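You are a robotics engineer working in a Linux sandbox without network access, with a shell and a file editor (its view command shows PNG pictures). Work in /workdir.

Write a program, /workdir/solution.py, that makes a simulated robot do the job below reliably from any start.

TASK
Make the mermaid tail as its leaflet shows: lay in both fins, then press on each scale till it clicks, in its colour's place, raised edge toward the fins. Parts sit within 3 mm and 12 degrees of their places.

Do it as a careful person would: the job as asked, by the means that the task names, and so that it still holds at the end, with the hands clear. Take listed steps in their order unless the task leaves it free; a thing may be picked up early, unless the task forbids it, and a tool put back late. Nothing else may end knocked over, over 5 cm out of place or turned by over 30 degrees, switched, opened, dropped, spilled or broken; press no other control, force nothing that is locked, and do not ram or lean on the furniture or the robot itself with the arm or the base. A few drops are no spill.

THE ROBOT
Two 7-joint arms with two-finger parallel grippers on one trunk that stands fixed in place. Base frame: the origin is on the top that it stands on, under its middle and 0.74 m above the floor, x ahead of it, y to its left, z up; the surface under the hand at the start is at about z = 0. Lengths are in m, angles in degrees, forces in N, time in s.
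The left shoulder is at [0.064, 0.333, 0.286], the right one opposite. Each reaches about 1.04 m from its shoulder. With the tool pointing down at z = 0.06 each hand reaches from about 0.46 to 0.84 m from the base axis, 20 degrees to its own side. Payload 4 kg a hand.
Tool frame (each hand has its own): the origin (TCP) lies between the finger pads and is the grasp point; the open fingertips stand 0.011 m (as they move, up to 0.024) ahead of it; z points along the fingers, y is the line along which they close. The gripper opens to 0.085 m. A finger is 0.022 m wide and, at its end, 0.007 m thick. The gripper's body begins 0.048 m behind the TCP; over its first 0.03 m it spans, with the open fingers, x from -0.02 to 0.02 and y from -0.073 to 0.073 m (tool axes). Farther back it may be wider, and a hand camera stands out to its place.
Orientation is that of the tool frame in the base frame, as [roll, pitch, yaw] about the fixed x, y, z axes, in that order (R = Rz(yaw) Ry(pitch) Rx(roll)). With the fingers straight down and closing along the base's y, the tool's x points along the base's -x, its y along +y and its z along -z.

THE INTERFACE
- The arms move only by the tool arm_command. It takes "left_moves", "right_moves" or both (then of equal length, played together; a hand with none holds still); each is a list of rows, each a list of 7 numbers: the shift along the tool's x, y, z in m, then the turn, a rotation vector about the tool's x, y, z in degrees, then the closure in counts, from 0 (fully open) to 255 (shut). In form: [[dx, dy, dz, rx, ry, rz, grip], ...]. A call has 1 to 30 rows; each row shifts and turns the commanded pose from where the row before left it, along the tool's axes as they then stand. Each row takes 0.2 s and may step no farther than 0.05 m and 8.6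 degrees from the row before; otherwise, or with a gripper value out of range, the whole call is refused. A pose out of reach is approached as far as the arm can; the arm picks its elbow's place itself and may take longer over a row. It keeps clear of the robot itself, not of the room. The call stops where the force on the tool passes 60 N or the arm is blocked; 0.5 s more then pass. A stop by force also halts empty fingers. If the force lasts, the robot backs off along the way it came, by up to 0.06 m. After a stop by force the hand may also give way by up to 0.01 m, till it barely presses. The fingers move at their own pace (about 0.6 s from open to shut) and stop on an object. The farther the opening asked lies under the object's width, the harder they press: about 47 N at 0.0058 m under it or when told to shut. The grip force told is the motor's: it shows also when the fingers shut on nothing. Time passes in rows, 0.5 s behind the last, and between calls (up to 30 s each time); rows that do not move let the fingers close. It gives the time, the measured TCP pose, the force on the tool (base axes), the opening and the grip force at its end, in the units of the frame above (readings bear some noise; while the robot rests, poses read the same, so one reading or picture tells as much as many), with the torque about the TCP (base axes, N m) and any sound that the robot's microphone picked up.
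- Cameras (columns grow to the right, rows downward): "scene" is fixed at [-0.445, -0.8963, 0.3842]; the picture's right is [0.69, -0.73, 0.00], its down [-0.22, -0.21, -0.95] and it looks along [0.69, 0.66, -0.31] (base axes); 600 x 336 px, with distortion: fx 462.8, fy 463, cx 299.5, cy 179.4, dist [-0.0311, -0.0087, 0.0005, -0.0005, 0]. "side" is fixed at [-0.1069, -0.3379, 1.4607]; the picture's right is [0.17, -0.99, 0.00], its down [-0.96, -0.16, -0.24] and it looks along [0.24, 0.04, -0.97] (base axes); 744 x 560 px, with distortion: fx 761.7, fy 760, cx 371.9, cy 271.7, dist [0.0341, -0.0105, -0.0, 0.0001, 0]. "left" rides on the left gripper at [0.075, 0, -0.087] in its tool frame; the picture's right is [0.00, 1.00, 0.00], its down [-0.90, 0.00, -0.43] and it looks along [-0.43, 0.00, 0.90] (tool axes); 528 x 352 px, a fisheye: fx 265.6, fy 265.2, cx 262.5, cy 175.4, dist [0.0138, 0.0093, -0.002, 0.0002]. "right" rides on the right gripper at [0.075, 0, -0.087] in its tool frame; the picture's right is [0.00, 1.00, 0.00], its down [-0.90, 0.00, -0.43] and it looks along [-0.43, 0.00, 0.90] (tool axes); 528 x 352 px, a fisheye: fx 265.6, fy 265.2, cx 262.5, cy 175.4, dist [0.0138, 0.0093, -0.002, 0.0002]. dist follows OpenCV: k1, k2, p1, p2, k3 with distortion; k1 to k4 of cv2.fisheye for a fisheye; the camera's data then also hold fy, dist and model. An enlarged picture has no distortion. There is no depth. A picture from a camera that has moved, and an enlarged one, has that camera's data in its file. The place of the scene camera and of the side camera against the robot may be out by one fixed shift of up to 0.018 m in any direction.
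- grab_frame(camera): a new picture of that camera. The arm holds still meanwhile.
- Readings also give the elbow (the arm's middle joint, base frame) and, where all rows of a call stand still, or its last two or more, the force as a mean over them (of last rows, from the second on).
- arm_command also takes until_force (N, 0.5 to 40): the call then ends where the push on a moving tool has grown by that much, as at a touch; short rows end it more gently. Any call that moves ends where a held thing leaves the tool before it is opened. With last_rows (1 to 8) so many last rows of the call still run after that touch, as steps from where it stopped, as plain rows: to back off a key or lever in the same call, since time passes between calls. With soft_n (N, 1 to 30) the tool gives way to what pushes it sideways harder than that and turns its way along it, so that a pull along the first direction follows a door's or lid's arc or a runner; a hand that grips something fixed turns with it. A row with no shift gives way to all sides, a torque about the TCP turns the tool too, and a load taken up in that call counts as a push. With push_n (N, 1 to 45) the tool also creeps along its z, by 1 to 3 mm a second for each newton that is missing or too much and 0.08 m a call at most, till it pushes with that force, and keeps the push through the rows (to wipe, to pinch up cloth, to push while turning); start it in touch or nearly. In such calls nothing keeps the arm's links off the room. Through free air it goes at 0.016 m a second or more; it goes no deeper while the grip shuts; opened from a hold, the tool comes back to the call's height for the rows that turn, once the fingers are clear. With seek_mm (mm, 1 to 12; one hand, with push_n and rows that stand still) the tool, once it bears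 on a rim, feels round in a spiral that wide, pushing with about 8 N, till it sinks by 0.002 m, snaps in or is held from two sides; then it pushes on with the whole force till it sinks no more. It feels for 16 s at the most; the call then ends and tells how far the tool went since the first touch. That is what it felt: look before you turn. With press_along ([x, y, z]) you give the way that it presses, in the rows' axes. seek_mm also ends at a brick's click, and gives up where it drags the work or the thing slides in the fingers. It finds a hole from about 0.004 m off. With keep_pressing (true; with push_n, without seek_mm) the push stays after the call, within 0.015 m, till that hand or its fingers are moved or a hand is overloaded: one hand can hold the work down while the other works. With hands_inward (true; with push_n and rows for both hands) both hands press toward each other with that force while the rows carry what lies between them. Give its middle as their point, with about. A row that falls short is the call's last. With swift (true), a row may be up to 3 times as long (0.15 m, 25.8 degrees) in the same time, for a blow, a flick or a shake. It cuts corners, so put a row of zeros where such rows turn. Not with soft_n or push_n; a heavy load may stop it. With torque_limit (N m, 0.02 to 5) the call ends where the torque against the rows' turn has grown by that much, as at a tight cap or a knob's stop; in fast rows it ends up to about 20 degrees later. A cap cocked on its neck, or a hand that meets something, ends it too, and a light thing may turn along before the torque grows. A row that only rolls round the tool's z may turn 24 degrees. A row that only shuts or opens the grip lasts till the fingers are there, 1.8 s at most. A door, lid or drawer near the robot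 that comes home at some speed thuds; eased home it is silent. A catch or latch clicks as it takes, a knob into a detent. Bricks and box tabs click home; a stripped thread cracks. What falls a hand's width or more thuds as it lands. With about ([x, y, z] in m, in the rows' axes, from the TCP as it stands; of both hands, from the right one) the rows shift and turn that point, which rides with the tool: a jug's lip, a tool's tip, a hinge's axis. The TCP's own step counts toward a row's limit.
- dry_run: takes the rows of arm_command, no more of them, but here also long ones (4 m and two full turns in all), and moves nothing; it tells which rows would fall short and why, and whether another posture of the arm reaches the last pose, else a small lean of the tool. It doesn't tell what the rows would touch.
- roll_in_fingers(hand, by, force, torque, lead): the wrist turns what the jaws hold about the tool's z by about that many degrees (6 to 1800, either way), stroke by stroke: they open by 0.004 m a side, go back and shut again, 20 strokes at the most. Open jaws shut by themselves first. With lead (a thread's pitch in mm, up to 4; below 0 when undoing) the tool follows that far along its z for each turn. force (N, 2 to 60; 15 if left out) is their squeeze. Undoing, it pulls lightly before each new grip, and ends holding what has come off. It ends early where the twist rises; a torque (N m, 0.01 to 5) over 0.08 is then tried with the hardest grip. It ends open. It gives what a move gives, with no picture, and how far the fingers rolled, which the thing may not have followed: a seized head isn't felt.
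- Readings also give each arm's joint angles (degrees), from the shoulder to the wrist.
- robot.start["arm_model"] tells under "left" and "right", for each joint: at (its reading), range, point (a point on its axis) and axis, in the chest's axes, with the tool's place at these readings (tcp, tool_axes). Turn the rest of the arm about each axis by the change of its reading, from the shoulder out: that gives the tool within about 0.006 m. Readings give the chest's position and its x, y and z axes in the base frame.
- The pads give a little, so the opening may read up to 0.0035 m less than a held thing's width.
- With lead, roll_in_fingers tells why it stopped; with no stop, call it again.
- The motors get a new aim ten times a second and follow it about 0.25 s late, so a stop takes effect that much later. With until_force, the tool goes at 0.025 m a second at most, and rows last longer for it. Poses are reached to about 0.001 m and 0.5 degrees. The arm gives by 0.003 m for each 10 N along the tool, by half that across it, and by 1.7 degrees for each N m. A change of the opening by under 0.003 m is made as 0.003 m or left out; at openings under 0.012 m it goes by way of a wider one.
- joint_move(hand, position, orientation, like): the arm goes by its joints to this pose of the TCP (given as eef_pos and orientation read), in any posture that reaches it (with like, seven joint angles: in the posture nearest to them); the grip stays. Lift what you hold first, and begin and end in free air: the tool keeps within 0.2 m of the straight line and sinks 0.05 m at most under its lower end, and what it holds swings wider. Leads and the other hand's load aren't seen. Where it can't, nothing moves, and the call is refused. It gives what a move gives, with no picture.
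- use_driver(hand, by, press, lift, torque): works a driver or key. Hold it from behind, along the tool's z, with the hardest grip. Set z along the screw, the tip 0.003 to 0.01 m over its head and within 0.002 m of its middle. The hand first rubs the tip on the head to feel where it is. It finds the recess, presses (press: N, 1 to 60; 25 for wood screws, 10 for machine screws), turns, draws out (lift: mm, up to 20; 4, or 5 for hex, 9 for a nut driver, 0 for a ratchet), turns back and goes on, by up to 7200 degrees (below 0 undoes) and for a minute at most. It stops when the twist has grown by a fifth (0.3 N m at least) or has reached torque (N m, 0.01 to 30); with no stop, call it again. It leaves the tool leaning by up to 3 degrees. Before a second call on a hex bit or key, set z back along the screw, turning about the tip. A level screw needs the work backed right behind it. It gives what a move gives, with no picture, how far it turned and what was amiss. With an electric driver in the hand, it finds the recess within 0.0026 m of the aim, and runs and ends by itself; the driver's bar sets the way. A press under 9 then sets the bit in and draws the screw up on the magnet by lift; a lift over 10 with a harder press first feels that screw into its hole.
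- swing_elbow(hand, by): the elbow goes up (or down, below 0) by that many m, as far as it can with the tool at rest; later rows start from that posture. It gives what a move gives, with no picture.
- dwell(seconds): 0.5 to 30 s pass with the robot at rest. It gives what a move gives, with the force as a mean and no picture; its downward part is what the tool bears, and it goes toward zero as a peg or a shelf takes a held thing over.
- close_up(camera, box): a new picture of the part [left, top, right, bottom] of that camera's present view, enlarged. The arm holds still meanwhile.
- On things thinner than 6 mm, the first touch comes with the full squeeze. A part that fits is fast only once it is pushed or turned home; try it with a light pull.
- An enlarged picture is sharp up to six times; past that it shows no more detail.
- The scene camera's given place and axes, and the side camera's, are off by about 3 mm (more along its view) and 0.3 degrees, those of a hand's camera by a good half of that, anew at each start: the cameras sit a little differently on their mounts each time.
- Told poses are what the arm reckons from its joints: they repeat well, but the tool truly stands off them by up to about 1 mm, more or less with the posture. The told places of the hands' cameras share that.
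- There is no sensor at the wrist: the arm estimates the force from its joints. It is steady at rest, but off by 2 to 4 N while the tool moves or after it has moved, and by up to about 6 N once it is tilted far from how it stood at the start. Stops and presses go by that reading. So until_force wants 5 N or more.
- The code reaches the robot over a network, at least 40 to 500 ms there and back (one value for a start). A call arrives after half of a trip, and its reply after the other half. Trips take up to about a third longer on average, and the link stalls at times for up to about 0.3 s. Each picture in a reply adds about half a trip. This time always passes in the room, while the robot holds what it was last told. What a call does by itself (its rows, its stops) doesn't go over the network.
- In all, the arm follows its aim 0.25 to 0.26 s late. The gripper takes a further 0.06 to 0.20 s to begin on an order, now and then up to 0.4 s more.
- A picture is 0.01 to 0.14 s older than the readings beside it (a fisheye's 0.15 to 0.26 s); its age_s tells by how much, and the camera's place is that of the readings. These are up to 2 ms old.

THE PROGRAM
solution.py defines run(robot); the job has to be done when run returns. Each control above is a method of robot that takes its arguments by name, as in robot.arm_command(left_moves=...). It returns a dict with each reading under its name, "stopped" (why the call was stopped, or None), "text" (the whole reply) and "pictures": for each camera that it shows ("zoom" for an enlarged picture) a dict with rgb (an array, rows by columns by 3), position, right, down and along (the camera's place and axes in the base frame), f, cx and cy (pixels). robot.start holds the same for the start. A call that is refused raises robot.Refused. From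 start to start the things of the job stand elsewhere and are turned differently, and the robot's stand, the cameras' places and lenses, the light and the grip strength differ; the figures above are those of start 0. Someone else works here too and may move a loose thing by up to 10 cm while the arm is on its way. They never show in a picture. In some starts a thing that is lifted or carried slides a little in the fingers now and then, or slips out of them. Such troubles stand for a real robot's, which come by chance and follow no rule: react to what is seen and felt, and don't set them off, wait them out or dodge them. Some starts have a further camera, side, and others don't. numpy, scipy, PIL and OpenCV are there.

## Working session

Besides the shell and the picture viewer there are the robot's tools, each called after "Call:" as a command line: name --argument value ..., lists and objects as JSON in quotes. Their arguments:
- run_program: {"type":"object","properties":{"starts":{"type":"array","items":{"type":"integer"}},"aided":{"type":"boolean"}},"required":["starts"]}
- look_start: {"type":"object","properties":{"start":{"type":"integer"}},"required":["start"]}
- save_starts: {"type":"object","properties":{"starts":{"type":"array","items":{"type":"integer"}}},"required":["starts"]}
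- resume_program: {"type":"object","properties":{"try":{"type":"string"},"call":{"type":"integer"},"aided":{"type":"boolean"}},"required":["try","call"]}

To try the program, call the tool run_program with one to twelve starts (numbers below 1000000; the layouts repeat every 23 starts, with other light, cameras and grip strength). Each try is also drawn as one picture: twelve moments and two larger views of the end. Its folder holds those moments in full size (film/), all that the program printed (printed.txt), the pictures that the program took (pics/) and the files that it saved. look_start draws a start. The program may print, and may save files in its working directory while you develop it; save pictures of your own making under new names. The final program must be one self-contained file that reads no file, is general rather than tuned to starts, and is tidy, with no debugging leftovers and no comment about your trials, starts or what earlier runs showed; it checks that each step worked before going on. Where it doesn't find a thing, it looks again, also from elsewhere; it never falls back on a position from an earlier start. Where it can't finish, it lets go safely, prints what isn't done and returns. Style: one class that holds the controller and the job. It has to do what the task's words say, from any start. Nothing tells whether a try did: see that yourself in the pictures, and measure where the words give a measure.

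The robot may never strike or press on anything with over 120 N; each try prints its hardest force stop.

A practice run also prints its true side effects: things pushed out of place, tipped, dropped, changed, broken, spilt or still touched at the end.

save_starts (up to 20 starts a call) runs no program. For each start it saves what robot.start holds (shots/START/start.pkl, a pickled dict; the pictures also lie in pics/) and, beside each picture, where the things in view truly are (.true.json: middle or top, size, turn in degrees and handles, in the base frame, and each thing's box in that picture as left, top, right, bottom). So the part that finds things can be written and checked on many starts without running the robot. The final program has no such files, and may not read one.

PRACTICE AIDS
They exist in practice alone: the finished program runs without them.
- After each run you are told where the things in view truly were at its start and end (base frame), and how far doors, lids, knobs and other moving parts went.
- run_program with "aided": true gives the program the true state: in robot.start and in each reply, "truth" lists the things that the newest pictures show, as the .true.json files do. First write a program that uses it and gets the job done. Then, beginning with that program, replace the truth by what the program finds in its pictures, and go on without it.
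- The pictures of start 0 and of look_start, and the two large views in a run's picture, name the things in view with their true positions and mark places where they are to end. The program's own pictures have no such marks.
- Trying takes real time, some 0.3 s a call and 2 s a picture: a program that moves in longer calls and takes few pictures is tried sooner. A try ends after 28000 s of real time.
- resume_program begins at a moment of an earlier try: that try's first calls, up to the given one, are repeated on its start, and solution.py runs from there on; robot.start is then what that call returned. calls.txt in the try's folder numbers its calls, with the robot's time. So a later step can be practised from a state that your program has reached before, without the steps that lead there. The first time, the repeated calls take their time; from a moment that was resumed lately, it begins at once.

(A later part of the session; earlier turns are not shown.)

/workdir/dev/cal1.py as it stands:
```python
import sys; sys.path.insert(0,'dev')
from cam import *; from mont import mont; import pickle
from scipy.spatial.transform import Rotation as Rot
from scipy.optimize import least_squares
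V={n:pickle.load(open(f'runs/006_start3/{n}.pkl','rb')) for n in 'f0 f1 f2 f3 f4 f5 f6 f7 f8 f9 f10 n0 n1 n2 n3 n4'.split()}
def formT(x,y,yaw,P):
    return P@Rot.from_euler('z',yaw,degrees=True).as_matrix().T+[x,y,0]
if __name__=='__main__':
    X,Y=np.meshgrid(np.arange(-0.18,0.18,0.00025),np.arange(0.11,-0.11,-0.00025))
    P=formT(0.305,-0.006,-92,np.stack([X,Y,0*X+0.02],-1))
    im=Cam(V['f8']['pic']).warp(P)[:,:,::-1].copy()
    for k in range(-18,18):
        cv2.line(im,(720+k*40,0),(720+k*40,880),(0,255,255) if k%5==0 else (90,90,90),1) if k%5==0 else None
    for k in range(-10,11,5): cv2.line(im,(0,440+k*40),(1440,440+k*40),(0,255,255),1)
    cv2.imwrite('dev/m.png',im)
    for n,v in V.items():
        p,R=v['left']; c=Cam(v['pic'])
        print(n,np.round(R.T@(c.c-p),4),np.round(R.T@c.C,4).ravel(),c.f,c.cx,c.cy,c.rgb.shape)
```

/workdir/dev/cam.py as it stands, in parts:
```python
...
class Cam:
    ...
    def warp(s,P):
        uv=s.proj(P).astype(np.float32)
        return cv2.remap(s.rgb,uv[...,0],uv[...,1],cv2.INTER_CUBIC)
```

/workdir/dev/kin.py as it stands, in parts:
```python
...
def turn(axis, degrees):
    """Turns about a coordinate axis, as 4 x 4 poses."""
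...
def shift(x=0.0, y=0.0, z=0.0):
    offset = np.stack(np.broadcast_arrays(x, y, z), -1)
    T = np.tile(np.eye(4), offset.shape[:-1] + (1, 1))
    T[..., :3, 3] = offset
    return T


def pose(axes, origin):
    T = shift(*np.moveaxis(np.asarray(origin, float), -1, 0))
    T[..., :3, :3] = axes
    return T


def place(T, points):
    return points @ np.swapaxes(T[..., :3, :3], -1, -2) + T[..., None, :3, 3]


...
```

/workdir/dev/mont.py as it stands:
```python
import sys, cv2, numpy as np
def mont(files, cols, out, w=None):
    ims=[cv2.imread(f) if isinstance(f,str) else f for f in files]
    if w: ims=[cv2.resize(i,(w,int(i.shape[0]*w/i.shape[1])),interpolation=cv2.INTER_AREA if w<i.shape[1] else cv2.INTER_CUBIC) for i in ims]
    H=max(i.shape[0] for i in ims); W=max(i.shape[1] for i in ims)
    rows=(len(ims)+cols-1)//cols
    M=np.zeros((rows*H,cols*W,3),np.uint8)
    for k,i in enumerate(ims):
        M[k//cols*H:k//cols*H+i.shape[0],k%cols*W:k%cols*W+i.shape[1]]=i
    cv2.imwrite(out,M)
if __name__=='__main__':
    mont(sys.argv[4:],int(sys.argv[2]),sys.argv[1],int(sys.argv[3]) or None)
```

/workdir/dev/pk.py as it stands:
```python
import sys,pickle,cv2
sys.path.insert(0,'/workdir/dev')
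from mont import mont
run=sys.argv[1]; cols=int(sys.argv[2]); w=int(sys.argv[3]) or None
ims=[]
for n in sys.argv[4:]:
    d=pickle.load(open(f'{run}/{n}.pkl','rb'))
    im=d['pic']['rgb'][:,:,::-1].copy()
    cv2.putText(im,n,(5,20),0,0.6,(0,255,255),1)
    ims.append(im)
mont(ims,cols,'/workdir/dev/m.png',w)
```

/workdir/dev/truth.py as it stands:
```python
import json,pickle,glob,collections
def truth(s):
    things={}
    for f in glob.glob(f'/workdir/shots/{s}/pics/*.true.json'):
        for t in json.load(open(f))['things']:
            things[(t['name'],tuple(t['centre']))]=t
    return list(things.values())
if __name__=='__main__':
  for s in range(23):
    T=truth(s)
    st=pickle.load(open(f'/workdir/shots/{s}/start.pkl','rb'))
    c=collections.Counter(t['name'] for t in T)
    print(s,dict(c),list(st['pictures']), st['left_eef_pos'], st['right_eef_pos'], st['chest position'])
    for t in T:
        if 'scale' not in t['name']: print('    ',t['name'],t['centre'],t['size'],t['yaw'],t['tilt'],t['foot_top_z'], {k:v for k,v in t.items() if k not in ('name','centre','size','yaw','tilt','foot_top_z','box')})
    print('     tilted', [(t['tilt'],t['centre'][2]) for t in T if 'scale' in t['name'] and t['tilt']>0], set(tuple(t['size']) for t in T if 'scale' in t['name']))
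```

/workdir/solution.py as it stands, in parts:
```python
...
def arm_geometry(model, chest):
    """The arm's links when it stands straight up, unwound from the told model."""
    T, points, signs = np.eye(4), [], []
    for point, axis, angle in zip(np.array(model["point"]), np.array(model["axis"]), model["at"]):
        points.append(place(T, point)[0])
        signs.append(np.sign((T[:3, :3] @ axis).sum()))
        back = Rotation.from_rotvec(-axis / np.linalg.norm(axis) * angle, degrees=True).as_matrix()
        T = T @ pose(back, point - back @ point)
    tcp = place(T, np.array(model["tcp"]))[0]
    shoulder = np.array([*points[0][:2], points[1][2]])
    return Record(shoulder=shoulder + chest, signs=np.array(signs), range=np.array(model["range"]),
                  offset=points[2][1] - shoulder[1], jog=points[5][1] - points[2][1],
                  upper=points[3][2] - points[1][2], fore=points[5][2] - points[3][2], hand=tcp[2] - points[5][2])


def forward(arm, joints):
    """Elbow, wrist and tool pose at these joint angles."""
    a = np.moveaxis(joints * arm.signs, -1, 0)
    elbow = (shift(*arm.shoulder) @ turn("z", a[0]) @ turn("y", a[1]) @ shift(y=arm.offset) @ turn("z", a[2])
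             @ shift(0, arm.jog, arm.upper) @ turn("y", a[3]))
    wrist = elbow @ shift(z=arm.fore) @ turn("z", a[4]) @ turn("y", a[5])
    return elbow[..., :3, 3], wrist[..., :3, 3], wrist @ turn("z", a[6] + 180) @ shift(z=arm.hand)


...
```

View /workdir/dev/m1.png

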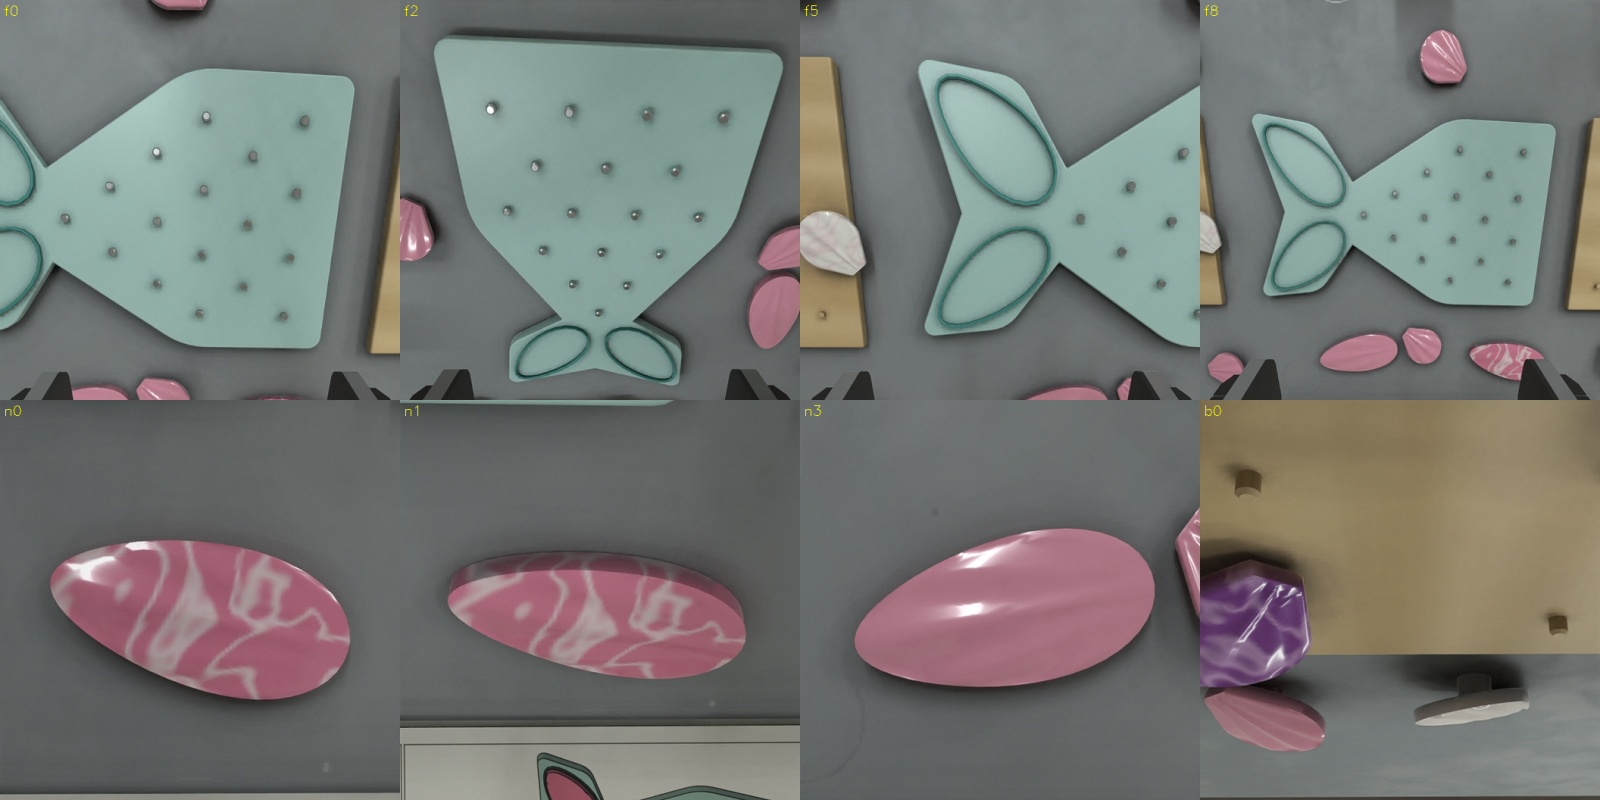

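View /workdir/dev/m.png

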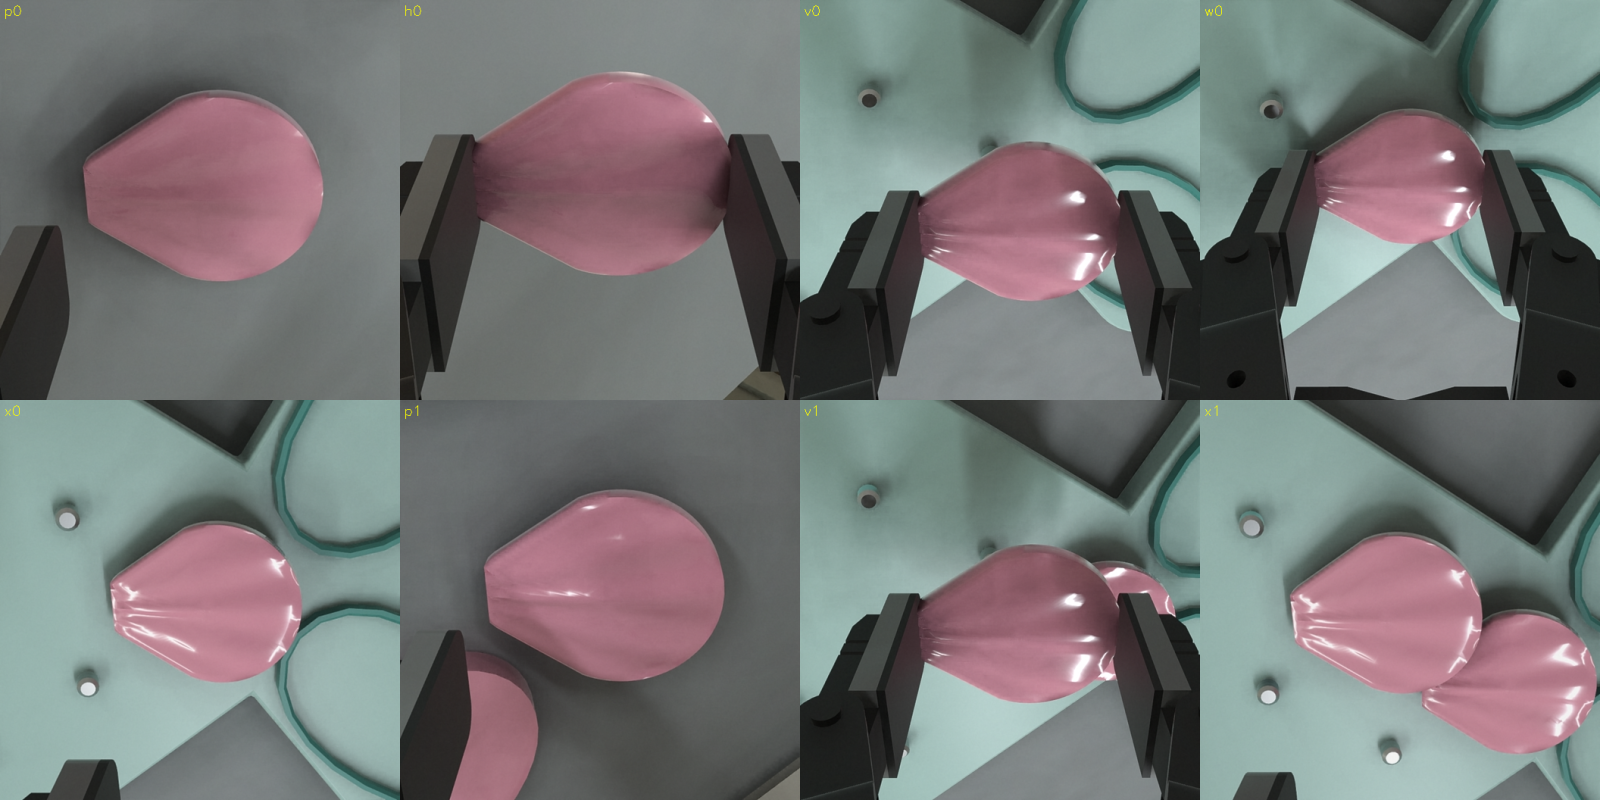

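```bash
cd /workdir; cat dev/cal2.py; python3 - <<'E'
import pickle,sys,numpy as np
sys.path.insert(0,'dev')
from truth import truth
for s in range(23):
    st=pickle.load(open(f'shots/{s}/start.pkl','rb'))
    T=truth(s)
    f=[t for t in T if 'form' in t['name']][0]
    print(s,f['centre'][:2],f['yaw'],'fins',[(t['centre'],t['yaw'],t['tilt']) for t in T if 'fin' in t['name']],np.round(st['left_eef_pos'],2),np.round(st['right_eef_pos'],2))
E
```

```text
import sys; sys.path.insert(0,'dev')
from cal1 import *
rows=[1,2,3,4,3,4]
def pegs(x0,dx,dy,z):
    return np.array([[x0-i*dx,(j-(n-1)/2)*dy,z] for i,n in enumerate(rows) for j in range(n)])
P0=formT(0.305,-0.006,-92,pegs(0.040,0.034,0.047,0.019))
obs=[]; ims=[]
for n in 'f0 f1 f2 f3 f4 f5 f6 f7 f8 f9'.split():
    c=Cam(V[n]['pic']); im=c.rgb.astype(np.float32)
    chroma=np.log(im[...,1]+4)-np.log(im[...,0]+4)
    vis=c.rgb[:,:,::-1].copy()
    for k,(p,uv) in enumerate(zip(P0,c.proj(P0))):
        s=c.f/((p-c.c)@c.C[:,2]); r=int(s*0.008)
        u,v=np.round(uv).astype(int)
        if u<r or v<r or u>=528-r or v>=528-r: continue
        pa=cv2.GaussianBlur(chroma,(0,0),0.7)[v-r:v+r+1,u-r:u+r+1]
        bg=np.median(pa); w=np.clip((bg-pa)/(bg-pa.min())-0.4,0,0.3)
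        yy,xx=np.mgrid[-r:r+1,-r:r+1]
        q=np.array([u+(w*xx).sum()/w.sum(),v+(w*yy).sum()/w.sum()])
        obs.append((n,k,q)); cv2.circle(vis,tuple((q*16).astype(int)),16,(0,0,255),-1,shift=4)
    ims.append(vis)
mont(ims,4,'dev/m.png',400)
names=sorted(set(o[0] for o in obs))
def res(x,mode,free=0):
    P=formT(x[0],x[1],x[2],pegs(0.04,x[3],x[4],x[5]))
    out=[]
    for i,n in enumerate(names):
        c=Cam(V[n]['pic'])
        if mode=='tool':
            p,R=V[n]['left']; c.c=p+R@[0.075,0,-0.087]; c.C=R@Rot.from_matrix(np.array([[0,-0.903,-0.43],[1,0,0],[0,-0.43,0.903]])).as_matrix()
        c.c=c.c+c.C@x[6:9]; c.C=c.C@Rot.from_rotvec(x[9:12]).as_matrix()
        if free: 
            e=x[12+6*i:18+6*i]; c.c=c.c+e[:3]; c.C=Rot.from_rotvec(e[3:]).as_matrix()@c.C
        o=[o for o in obs if o[0]==n]; Q=P[[a[1] for a in o]]
        out.append(((c.proj(Q)-np.array([a[2] for a in o]))*(((Q-c.c)@c.C[:,2])/c.f*1000)[:,None]).ravel())
    if free:
        e=x[12:].reshape(-1,6); out+= [(e[:,:3]/0.0005*0.1).ravel(),(e[:,3:]/0.001*0.1).ravel()]
    return np.concatenate(out)
for mode in('cam','tool'):
  for free in (0,1):
    x=np.r_[0.305,-0.006,-92,0.034,0.047,0.019,np.zeros(6+free*6*len(names))]
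    r=least_squares(res,x,args=(mode,free),x_scale='jac')
    print(mode,free,np.round(r.x[:12],5),'rms mm',np.sqrt(np.mean(r.fun[:2*len(obs)]**2)))
    if free: print(np.round(r.x[12:].reshape(-1,6)*1000,2))
    pickle.dump((names,r.x),open(f'dev/cal_{mode}{free}.pkl','wb'))
0 [0.305, -0.205] -90.0 fins [([0.533, 0.116, 0.005], 21.0, 0), ([0.47, -0.252, 0.005], 57.0, 0)] [ 0.37 -0.05  0.35] [ 0.36 -0.51  0.34]
1 [0.255, -0.255] -90.0 fins [([0.421, -0.152, 0.005], -103.0, 0), ([0.412, -0.346, 0.005], -95.0, 0)] [ 0.45 -0.08  0.35] [ 0.41 -0.48  0.34]
2 [0.305, -0.105] -90.0 fins [([0.48, 0.191, 0.005], 69.0, 0), ([0.498, -0.381, 0.005], 2.0, 0)] [0.46 0.04 0.26] [ 0.36 -0.29  0.34]
3 [0.305, -0.006] -92.0 fins [([0.483, 0.132, 0.005], -103.0, 0), ([0.475, -0.058, 0.005], -78.0, 0)] [0.47 0.27 0.28] [ 0.46 -0.05  0.24]
4 [0.222, 0.104] -100.0 fins [([0.477, 0.211, 0.005], -124.0, 0), ([0.469, -0.021, 0.005], -98.0, 0)] [0.42 0.34 0.29] [ 0.37 -0.04  0.31]
5 [0.314, -0.194] -89.0 fins [([0.477, -0.173, 0.005], -87.0, 0), ([0.46, -0.296, 0.005], -89.0, 0)] [ 0.54 -0.01  0.28] [ 0.42 -0.46  0.32]
6 [0.287, 0.167] -88.0 fins [([0.585, 0.396, 0.005], -19.0, 0), ([0.488, -0.01, 0.005], -105.0, 0)] [0.52 0.54 0.27] [0.37 0.03 0.33]
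7 [0.305, -0.005] -90.0 fins [([0.467, 0.137, 0.005], -69.0, 0), ([0.459, -0.171, 0.005], -91.0, 0)] [0.43 0.16 0.25] [ 0.4  -0.22  0.28]
8 [0.314, -0.013] -89.0 fins [([0.483, 0.126, 0.005], -95.0, 0), ([0.476, -0.053, 0.005], -97.0, 0)] [0.44 0.15 0.34] [ 0.43 -0.16  0.31]
9 [0.265, -0.026] -93.0 fins [([0.465, 0.13, 0.005], -90.0, 0), ([0.483, -0.443, 0.005], 71.0, 0)] [0.5  0.21 0.3 ] [ 0.44 -0.14  0.32]
10 [0.305, -0.005] -90.0 fins [([0.495, 0.089, 0.005], -115.0, 0), ([0.506, -0.04, 0.005], 85.0, 0)] [0.45 0.1  0.3 ] [ 0.47 -0.27  0.33]
11 [0.305, -0.205] -90.0 fins [([0.533, 0.099, 0.005], 57.0, 0), ([0.466, -0.188, 0.005], -102.0, 0)] [ 0.45 -0.08  0.35] [ 0.41 -0.47  0.31]
12 [0.307, -0.177] -91.0 fins [([0.464, -0.153, 0.005], -95.0, 0), ([0.459, -0.3, 0.005], 99.0, 0)] [ 0.54 -0.07  0.3 ] [ 0.38 -0.49  0.32]
13 [0.305, -0.005] -90.0 fins [([0.502, 0.075, 0.005], -96.0, 0), ([0.582, -0.225, 0.005], -110.0, 0)] [0.52 0.29 0.25] [ 0.45 -0.09  0.29]
14 [0.259, 0.102] -91.0 fins [([0.48, 0.258, 0.005], -83.0, 0), ([0.44, 0.052, 0.005], -69.0, 0)] [0.51 0.37 0.31] [ 0.37 -0.06  0.31]
15 [0.301, -0.119] -90.0 fins [([0.482, -0.123, 0.005], -116.0, 0), ([0.499, -0.249, 0.005], -101.0, 0)] [0.46 0.07 0.28] [ 0.47 -0.44  0.26]
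16 [0.305, -0.005] -90.0 fins [([0.471, 0.088, 0.005], 94.0, 0), ([0.472, -0.189, 0.005], 81.0, 0)] [0.4  0.22 0.32] [ 0.43 -0.15  0.26]
17 [0.305, 0.095] -90.0 fins [([0.476, 0.293, 0.005], -98.0, 0), ([0.461, -0.018, 0.005], -81.0, 0)] [0.36 0.29 0.34] [ 0.38 -0.03  0.28]
18 [0.206, 0.093] -95.0 fins [([0.472, 0.243, 0.005], -111.0, 0), ([0.417, 0.057, 0.005], 132.0, 0)] [0.48 0.4  0.26] [ 0.37 -0.08  0.33]
19 [0.268, 0.096] -99.0 fins [([0.474, 0.225, 0.005], -95.0, 0), ([0.455, -0.135, 0.005], -81.0, 0)] [0.45 0.41 0.25] [ 0.45 -0.07  0.24]
20 [0.234, -0.084] 84.0 fins [([0.453, -0.026, 0.005], 151.0, 0), ([0.466, -0.373, 0.005], 86.0, 0)] [0.45 0.09 0.32] [ 0.46 -0.28  0.33]
21 [0.305, -0.105] -90.0 fins [([0.473, -0.002, 0.005], -113.0, 0), ([0.456, -0.178, 0.005], 103.0, 0)] [0.46 0.04 0.24] [ 0.46 -0.43  0.25]
22 [0.305, -0.205] -90.0 fins [([0.465, -0.177, 0.005], 74.0, 0), ([0.469, -0.469, 0.005], 123.0, 0)] [ 0.54 -0.    0.33] [ 0.48 -0.58  0.27]
```

```bash
cd /workdir; python3 dev/pk.py runs/011_start3 2 700 l0 l1; cp dev/m.png dev/m1.png; python3 dev/pk.py runs/006_start3 2 700 l0 l1; python3 dev/mont.py dev/m.png 1 0 dev/m1.png dev/m.png
```

```text
(no output)
```

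View /workdir/dev/m.png

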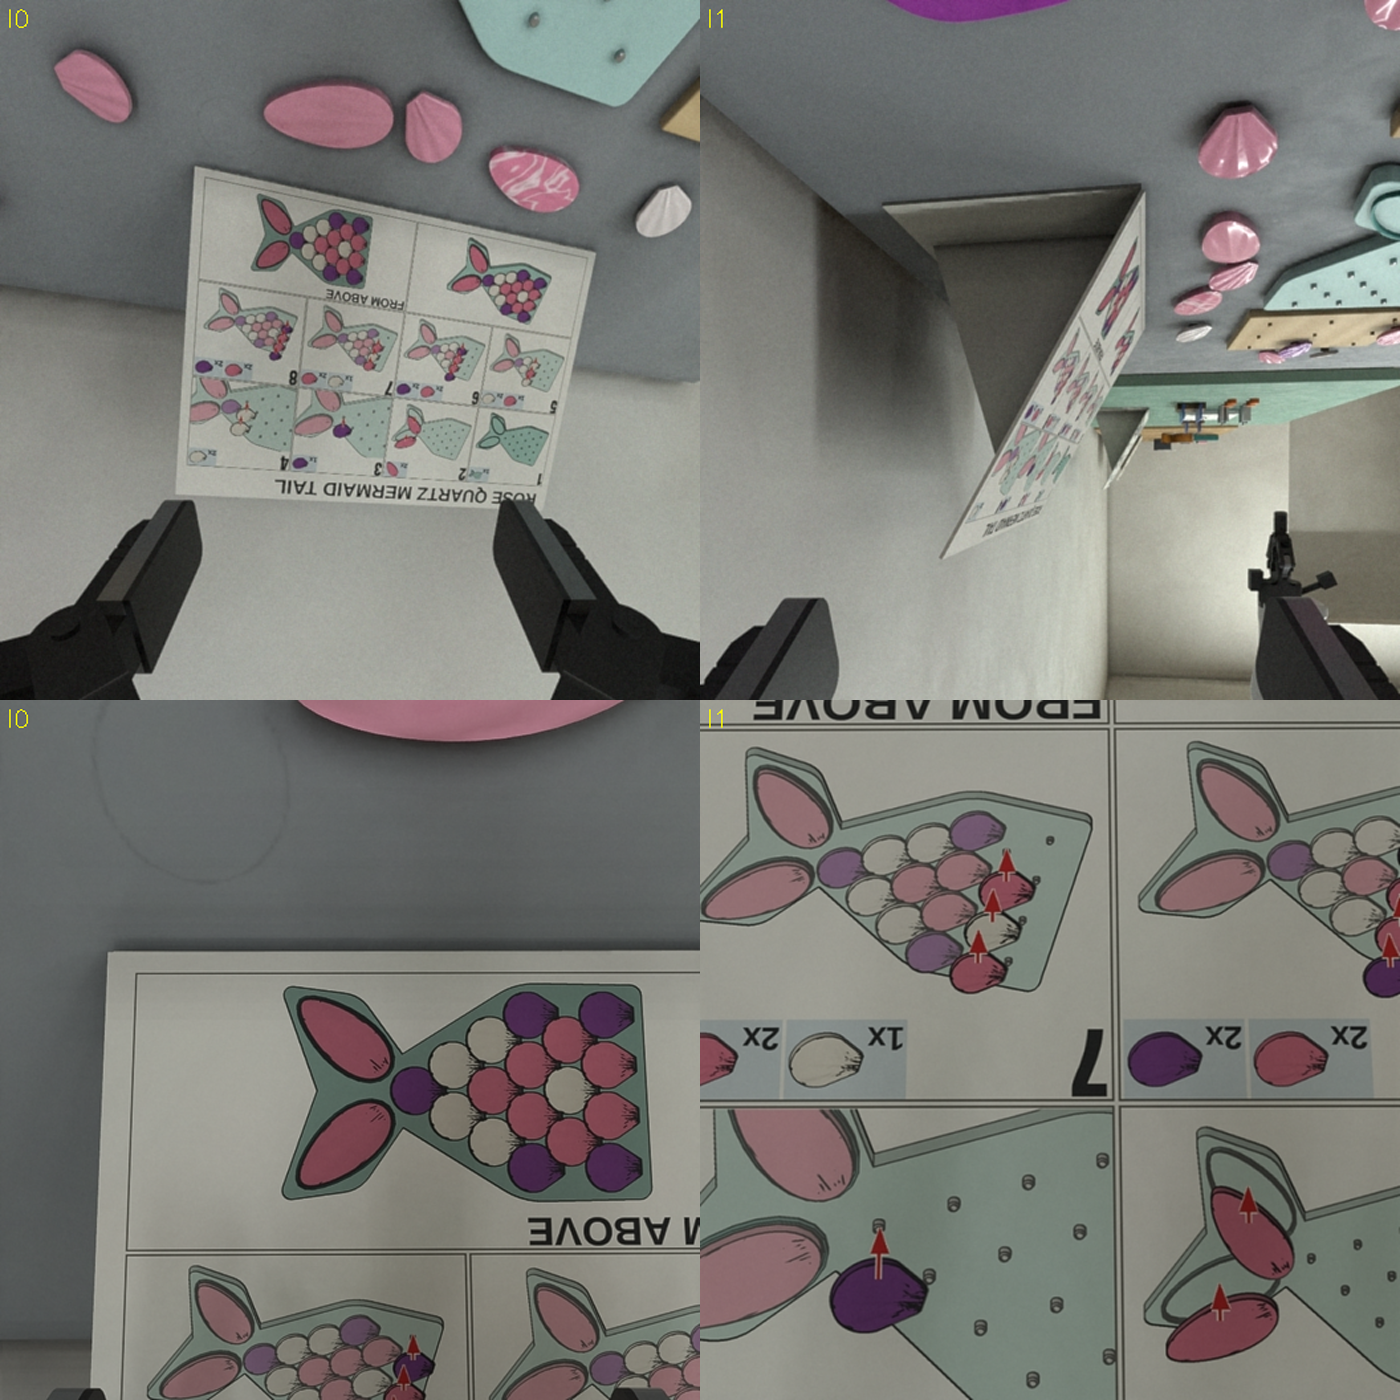

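```bash
cd /workdir; cat > dev/cal3.py <<'E'
import sys; sys.path.insert(0,'/workdir/dev')
import pickle, numpy as np, cv2
from cam import Cam
from kin import *
from mont import mont
from scipy.spatial.transform import Rotation as Rot
names,x=pickle.load(open('/workdir/dev/cal_tool1.pkl','rb'))
x0=pickle.load(open('/workdir/dev/cal_tool0.pkl','rb'))[1]
def cam(run,n,hand='left'):
    d=pickle.load(open(f'/workdir/runs/{run}/{n}.pkl','rb')); c=Cam(d['pic']); p,R=d[hand]
    c.c=p+R@[0.075,0,-0.087]; c.C=R@Rot.from_matrix(np.array([[0,-0.903,-0.43],[1,0,0],[0,-0.43,0.903]])).as_matrix()
    c.c=c.c+c.C@x[6:9]; c.C=c.C@Rot.from_rotvec(x[9:12]).as_matrix()
    if run=='006_start3' and n in names:
        e=x[12+6*names.index(n):][:6]; c.c=c.c+e[:3]; c.C=Rot.from_rotvec(e[3:]).as_matrix()@c.C
    c.tool=pose(R,p)
    return c
F=shift(x[0],x[1],0)@turn('z',x[2])
def ortho(c,T,xr,yr,z,res):
    X,Y=np.meshgrid(np.arange(xr[0],xr[1],res),np.arange(yr[1],yr[0],-res))
    return c.warp(place(T,np.stack([X,Y,X*0+z],-1)))[:,:,::-1].copy()
def grid(im,xr,yr,res,step=0.01):
    for v in np.arange(np.ceil(xr[0]/step)*step,xr[1],step):
        u=int(round((v-xr[0])/res)); cv2.line(im,(u,0),(u,8),(0,255,255),1); cv2.putText(im,str(int(round(v*1000))),(u-8,20),0,0.35,(0,255,255),1)
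        for w in np.arange(np.ceil(yr[0]/step)*step,yr[1],step): im[min(im.shape[0]-1,int(round((yr[1]-w)/res))),min(u,im.shape[1]-1)]=(0,0,255)
    for w in np.arange(np.ceil(yr[0]/step)*step,yr[1],step):
        cv2.putText(im,str(int(round(w*1000))),(2,int(round((yr[1]-w)/res))+4),0,0.35,(0,255,255),1)
    return im
if __name__=='__main__':
    print(np.round(x[:12],5))
    xr,yr=(-0.17,0.17),(-0.11,0.11)
    ims=[ortho(cam('006_start3',n),F,xr,yr,0.014,0.00025).astype(np.float32) for n in names]
    A=np.array(ims); A[(A.sum(-1)==0)]=np.nan
    m=np.nan_to_num(np.nanmedian(A,0)).astype(np.uint8)
    cv2.imwrite('dev/form_ortho.png',m)
    cv2.imwrite('dev/m.png',grid(m,xr,yr,0.00025))
E
python3 dev/cal3.py
```

```text
[ 3.054700e-01 -5.910000e-03 -9.205958e+01  3.383000e-02  4.682000e-02
  1.819000e-02  8.000000e-05  1.090000e-03 -2.060000e-03 -2.630000e-03
 -4.100000e-04  2.080000e-03]
```

View /workdir/dev/m.png

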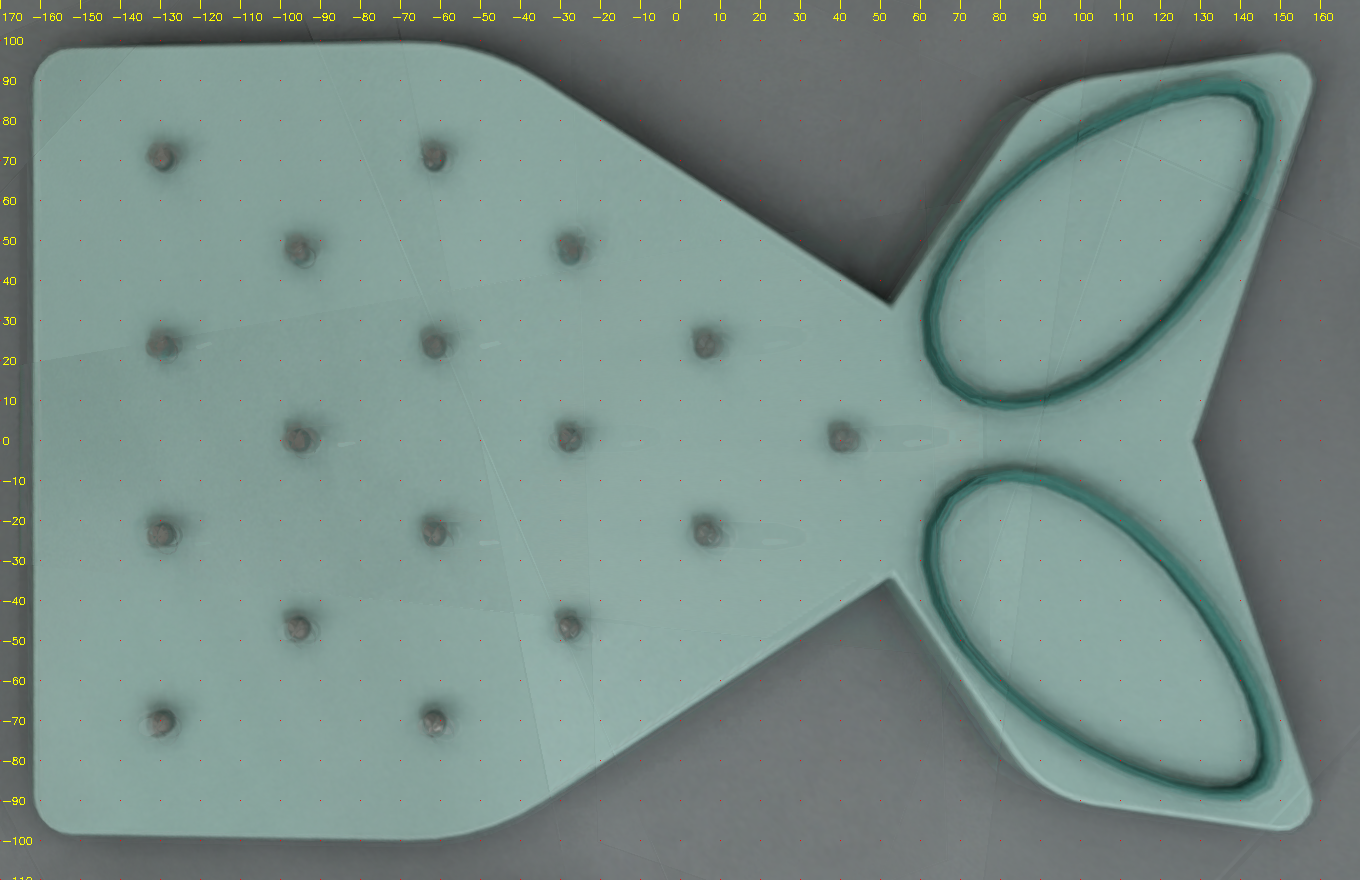

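```bash
cd /workdir; mkdir -p src; cat > src/1_poses.py <<'E'
"""Builds the mermaid tail: lays both fins into the form, then presses on the scales row by row.

Lengths are in metres, angles in degrees, poses are 4 x 4 matrices in the base frame.
"""
import time
from types import SimpleNamespace as Record

import cv2
import numpy as np
from scipy import ndimage
from scipy.optimize import least_squares
from scipy.spatial.transform import Rotation

# ---------------------------------------------------------------------------------------- Poses

inv = np.linalg.inv


def length(vectors):
    return np.linalg.norm(vectors, axis=-1)


def unit(vectors):
    return vectors / (length(vectors)[..., None] + 1e-12)


def turn(axis, degrees):
    """Turns about a coordinate axis."""
    angle = np.radians(np.asarray(degrees, float))
    i, j = {"x": (1, 2), "y": (2, 0), "z": (0, 1)}[axis]
    T = np.tile(np.eye(4), angle.shape + (1, 1))
    T[..., i, i] = T[..., j, j] = np.cos(angle)
    T[..., j, i] = np.sin(angle)
    T[..., i, j] = -np.sin(angle)
    return T


def shift(x=0.0, y=0.0, z=0.0):
    offset = np.stack(np.broadcast_arrays(x, y, z), -1)
    T = np.tile(np.eye(4), offset.shape[:-1] + (1, 1))
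    T[..., :3, 3] = offset
    return T


def pose(axes, origin):
    T = shift(*np.moveaxis(np.asarray(origin, float), -1, 0))
    T[..., :3, :3] = axes
    return T


def nudge(step):
    """The pose change for a shift and a rotation vector (radians), given as six numbers."""
    return pose(Rotation.from_rotvec(step[..., 3:]).as_matrix(), step[..., :3])


def place(T, points):
    return points @ np.swapaxes(T[..., :3, :3], -1, -2) + T[..., None, :3, 3]


def origin(T):
    return T[..., :3, 3]


def heading(T):
    return np.degrees(np.arctan2(T[..., 1, 0], T[..., 0, 0]))


def angle_between(a, b):
    return np.degrees(np.arccos(np.clip((unit(a) * unit(b)).sum(-1), -1, 1)))


def every(*values):
    """All combinations of the values, as one flat array for each."""
    return [grid.ravel() for grid in np.meshgrid(*values, indexing="ij")]


UP = np.array([0.0, 0.0, 1.0])
DOWN = turn("y", 180)

E
cat > src/2_robot.py <<'E'
# ------------------------------------------------------------------------------------ The robot

HANDS = ("left", "right")
SWIVELS = np.array([0.0, -15, 15, -35, 35])
ARM_RADIUS = 0.055
POLE = np.array([[0, 0, 0.0, 0.045], [0, 0, 0.03, 0.04], [0, 0, 0.06, 0.035], [0.01, 0, 0.1, 0.05],
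                 [-0.03, 0, 0.15, 0.04], [-0.04, 0, 0.21, 0.04], [-0.05, 0, 0.27, 0.04]])


def arm_geometry(model, chest):
    """The arm's links when it stands straight up, unwound from the told model."""
    T, points, signs = np.eye(4), [], []
    for point, axis, angle in zip(np.array(model["point"]), np.array(model["axis"]), model["at"]):
        points.append(place(T, point)[0])
        signs.append(np.sign((T[:3, :3] @ axis).sum()))
        back = Rotation.from_rotvec(-unit(axis) * angle, degrees=True).as_matrix()
        T = T @ pose(back, point - back @ point)
    tcp = place(T, np.array(model["tcp"]))[0]
    shoulder = np.array([*points[0][:2], points[1][2]])
    return Record(shoulder=shoulder + chest, signs=np.array(signs), range=np.array(model["range"]),
                  offset=points[2][1] - shoulder[1], jog=points[5][1] - points[2][1],
                  upper=points[3][2] - points[1][2], fore=points[5][2] - points[3][2], hand=tcp[2] - points[5][2])


def forward(arm, joints):
    """Elbow, wrist and tool pose at these joint angles."""
    a = np.moveaxis(joints * arm.signs, -1, 0)
    elbow = (shift(*arm.shoulder) @ turn("z", a[0]) @ turn("y", a[1]) @ shift(y=arm.offset) @ turn("z", a[2])
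             @ shift(0, arm.jog, arm.upper) @ turn("y", a[3]))
    wrist = elbow @ shift(z=arm.fore) @ turn("z", a[4]) @ turn("y", a[5])
    return origin(elbow), origin(wrist), wrist @ turn("z", a[6] + 180) @ shift(z=arm.hand)


def postures(arm, tools):
    """Elbow-up joint angles for each tool pose and each swivel of the upper arm; NaN where there are none."""
    to = (origin(tools) - tools[..., :3, 2] * arm.hand - arm.shoulder)[..., None, :]
    a3 = np.radians(SWIVELS) + 0 * to[..., 0]
    c3, s3 = np.cos(a3), np.sin(a3)
    rest = arm.offset ** 2 + arm.jog ** 2 + arm.upper ** 2 + arm.fore ** 2 + 2 * arm.offset * arm.jog * c3
    by_cos, by_sin = 2 * arm.upper * arm.fore, 2 * arm.offset * arm.fore * s3
    with np.errstate(invalid="ignore"):
        a4 = np.arctan2(by_sin, by_cos) + np.arccos(((to ** 2).sum(-1) - rest) / np.hypot(by_cos, by_sin))
        ux = c3 * arm.fore * np.sin(a4) - s3 * arm.jog
        uy = s3 * arm.fore * np.sin(a4) + c3 * arm.jog + arm.offset
        uz = arm.upper + arm.fore * np.cos(a4)
        a2 = np.arccos(to[..., 2] / np.hypot(ux, uz)) - np.arctan2(ux, uz)
    a1 = np.arctan2(to[..., 1], to[..., 0]) - np.arctan2(uy, np.cos(a2) * ux + np.sin(a2) * uz)
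    a1, a2, a3, a4 = np.degrees([a1, a2, a3, a4])
    forearm = turn("z", a1) @ turn("y", a2) @ turn("z", a3) @ turn("y", a4)
    M = np.swapaxes(forearm[..., :3, :3], -1, -2) @ tools[..., None, :3, :3]
    a5, a6, a7 = np.degrees([np.arctan2(M[..., 1, 2], M[..., 0, 2]), np.arccos(np.clip(M[..., 2, 2], -1, 1)),
                             np.arctan2(-M[..., 2, 1], M[..., 2, 0])])
    return (np.stack([a1, a2, a3, a4, a5, a6, a7], -1) * arm.signs + 180) % 360 - 180


def strain(arm, joints):
    """How awkward postures are: near a stop, a stretched elbow or a straight wrist; infinite beyond."""
    room = np.minimum(joints - arm.range[:, 0], arm.range[:, 1] - joints).min(-1)
    room = np.min([room, np.abs(joints[..., 3]) - 15, np.abs(joints[..., 5]) - 8, 125 - np.abs(joints[..., 0])], 0)
    return np.where(room > 2.5, 3 * np.maximum(15 - room, 0) + 0.4 * np.abs(joints[..., 2]), np.inf)


def arm_balls(arm, joints):
    """Balls (x, y, z, radius) that cover an arm from its foot to its gripper's body."""
    elbow, wrist, tool = forward(arm, joints)
    knots = [arm.shoulder * [1, 1, 0], arm.shoulder, elbow, wrist, place(tool, -0.12 * UP)[0]]
    centres = np.concatenate([np.linspace(a, b, 12) for a, b in zip(knots, knots[1:])])
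    return np.c_[centres, np.full(len(centres), ARM_RADIUS)]


def fingertip(width):
    """How far the fingertips stand ahead of the TCP at this opening."""
    return np.sqrt(0.0571 ** 2 - (width / 2 - 0.0055) ** 2) - 0.032


def hand_boxes(width):
    """Lower and upper corners of boxes that cover the half of a hand toward its +y, in the tool frame."""
    tip, gap = fingertip(width), width / 2
    return np.array([[[-0.011, gap, tip - 0.04], [0.011, gap + 0.0068, tip]],
                     [[-0.011, gap, tip - 0.04], [0.011, gap + 0.0135, tip - 0.0065]],
                     [[-0.02, gap, -0.09], [0.02, gap + 0.032, tip - 0.036]],
                     [[-0.02, -0.01, -0.09], [0.02, 0.05, -0.048]],
                     [[-0.055, -0.01, -0.17], [0.1, 0.05, -0.08]],
                     [[-0.047, -0.01, -0.3], [0.047, 0.047, -0.17]]])


def box_corners(boxes):
    return boxes[:, np.array(every([0, 1], [0, 1], [0, 1])).T, [0, 1, 2]]


def clearance(tools, width, balls):
    """The least gap between the hand at each tool pose and the table or the balls (x, y, z, radius)."""
    boxes = hand_boxes(width)
    corners = box_corners(boxes).reshape(-1, 3)
    gaps = place(tools, np.r_[corners, corners * [1, -1, 1]])[..., 2].min(-1)
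    points = place(inv(tools), balls[:, :3]).astype(np.float32)
    points[..., 1] = np.abs(points[..., 1])
    for low, high in boxes.astype(np.float32):
        outside = np.maximum(low - points, points - high)
        distance = length(np.maximum(outside, 0)) + np.minimum(outside.max(-1), 0) - balls[:, 3]
        gaps = np.minimum(gaps, distance.min(-1, initial=np.inf))
    return gaps

E
cat > dev/collect.py <<'E'
import pickle
SURVEY_Y = {"left": (0.66, 0.44, 0.22, 0.0), "right": (-0.11, -0.33, -0.55, -0.75)}
class Job:
    def __init__(self, robot):
        self.robot, self.state = robot, robot.start
        self.arms = {h: arm_geometry(self.state["arm_model"][h], np.array(self.state["chest position"])) for h in HANDS}
        self.lens = {h: self.state["pictures"][h] for h in HANDS}
        self.mount = {h: inv(self.tool(h)) @ pose(Rotation.from_matrix(np.c_[p["right"], p["down"], p["along"]]).as_matrix(), p["position"]) for h, p in self.lens.items()}
        y, s = every(np.arange(-0.9, 0.9, 0.04), np.arange(0, 0.33, 0.03))
        self.tall = np.c_[0.53 + s * 0.57, y, s * 0.82, 0 * s + 0.02]
        self.out = []; self.things = {}
    def tool(self, hand):
        return pose(Rotation.from_euler("xyz", self.state[hand + "_orientation"], degrees=True).as_matrix(), self.state[hand + "_eef_pos"])
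    def joints(self, hand):
        return np.array(self.state[hand + "_joint angles"])
    def landmarks(self, hand):
        other = HANDS[hand == "left"]
        return np.r_[self.tall, POLE, arm_balls(self.arms[other], self.joints(other)), arm_balls(self.arms[hand], self.joints(hand))[:12]]
    def route(self, hand, goal):
        arm, start = self.arms[hand], self.joints(hand)
        tucked = postures(arm, shift(*(arm.shoulder * [1, 1, 0] + [0.33, 0, 0.25])) @ DOWN)[0]
        a, b = (np.r_[q[0], tucked[1:6], q[6]] for q in (start, goal))
        balls = self.landmarks(hand)
        for stops in ([goal], [a, goal], [b, goal], [a, b, goal]):
            path = np.concatenate([np.linspace(p, q, int(np.abs(q - p).max() / 5) + 2) for p, q in zip([start] + stops, stops)])
            tools = forward(arm, path)[2]
            gaps = clearance(tools, 0.085, balls)
            if gaps.min() > min(0.02, gaps[0] - 0.002) and tools[:, 2, 3].min() > 0.08: return stops
    def travel(self, hand, goal):
        stops = self.route(hand, goal)
        if stops is None: return False
        for q in stops:
            T = forward(self.arms[hand], q)[2]
            try:
                self.state = self.robot.joint_move(hand=hand, position=origin(T).tolist(), orientation=Rotation.from_matrix(T[:3, :3]).as_euler("xyz", degrees=True).tolist(), like=q.tolist())
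            except self.robot.Refused as e:
                print('refused', hand, np.round(self.joints(hand)), np.round(q), e); return False
            if self.state['stopped'] or np.abs(self.joints(hand) - q).max() > 10: print('odd', self.state['stopped'], np.round(q), self.joints(hand))
        return True
    def park(self, hand):
        arm = self.arms[hand]
        T = shift(*arm.shoulder[:2]) @ turn("z", 65 * np.sign(arm.shoulder[1])) @ shift(0.38, 0, 0.33) @ DOWN
        q = postures(arm, T)[0]; q[6] = self.joints(hand)[6]
        if not self.travel(hand, q): print('no park')
    def zoom(self, hand, point, radius, tag):
        time.sleep(0.4)
        lens = self.lens[hand]
        v = place(inv(self.tool(hand) @ self.mount[hand]), point)[0]
        centre = np.array([lens["cx"], lens["cy"]]) + unit(v[:2]) * lens["f"] * np.radians(angle_between(v, UP))
        half = lens["f"] * np.arctan(radius / length(v))
        size = np.array(lens["rgb"].shape[1::-1])
        self.state = self.robot.close_up(camera=hand, box=np.r_[np.maximum(centre - half, 0), np.minimum(centre + half, size)].tolist())
        self.out.append(dict(tag=tag, hand=hand, pic=self.state["pictures"]["zoom"], tool=self.tool(hand), point=point, joints={h: self.joints(h) for h in HANDS}))
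        for t in (self.state.get('truth') or []):
            self.things[(t['name'], tuple(t['centre']))] = t
    def look(self, hand, point, distance, slant, radius, tag, before=(), pitch=14, rolls=()):
        arm = self.arms[hand]
        around, off, roll = every(np.arange(0, 360, 30), [0, 12, 25, 38], np.arange(0, 360, 30))
        cameras = shift(*point) @ turn("z", around) @ turn("y", off) @ shift(z=distance) @ turn("z", roll) @ DOWN @ turn("x", -pitch)
        tools = cameras @ inv(self.mount[hand])
        joints = postures(arm, tools)
        cost = 3 * np.abs(off - slant)
        for camera in before:
            cost = cost + 5 * np.maximum(45 - angle_between(origin(cameras) - point, origin(camera) - point), 0)
        for camera in rolls:
            cost = cost + np.maximum(80 - angle_between(cameras[:, :3, 0], camera[:3, 0]), 0)
        cost = cost[:, None] + strain(arm, joints) + 0.15 * np.abs(joints - self.joints(hand)).max(-1)
        cost = np.nan_to_num(cost, nan=np.inf, posinf=np.inf)
        balls = self.landmarks(hand)
        for i in np.argsort(cost.min(1))[:200]:
            if not np.isfinite(cost[i].min()): break
            if clearance(tools[i], 0.085, balls) > 0.03 and self.travel(hand, joints[i, cost[i].argmin()]):
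                self.zoom(hand, point, radius, tag)
                return cameras[i]
        print('no view', hand, point)
def run(robot):
    j = Job(robot)
    for hand in ("right", "left"):
        j.park(HANDS[hand == "left"])
        for y in SURVEY_Y[hand]:
            j.look(hand, np.array([0.33, y, 0]), 0.43, 0, 1.0, 'survey', pitch=0)
    things = list(j.things.values())
    form = [t for t in things if 'form' in t['name']][0]
    for hand in HANDS:
        j.park(HANDS[hand == "left"])
        cams = []
        for k in range(4):
            c = j.look(hand, np.array([*form['centre'][:2], 0.014]), (0.33, 0.25)[k % 2], 25, 0.22, 'form', before=cams[-2:], rolls=cams[-1:], pitch=8)
            if c is not None: cams.append(c)
        for t in sorted(things, key=lambda t: t['centre'][1]):
            if 'form' in t['name'] or (t['centre'][1] > 0) != (hand == 'left'): continue
            p = np.array([*t['centre'][:2], 0.012])
            c = j.look(hand, p, 0.25, 25, 0.1, 'part')
            j.look(hand, p, 0.25, 25, 0.1, 'part', before=[] if c is None else [c])
    print(len(things), len(j.things), 't', j.state['t'])
    pickle.dump(dict(views=j.out, things=list(j.things.values()), mount=j.mount, arms=j.arms), open('data.pkl', 'wb'))
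E
cat src/1_poses.py src/2_robot.py dev/collect.py > solution.py
```

```text
(no output)
```

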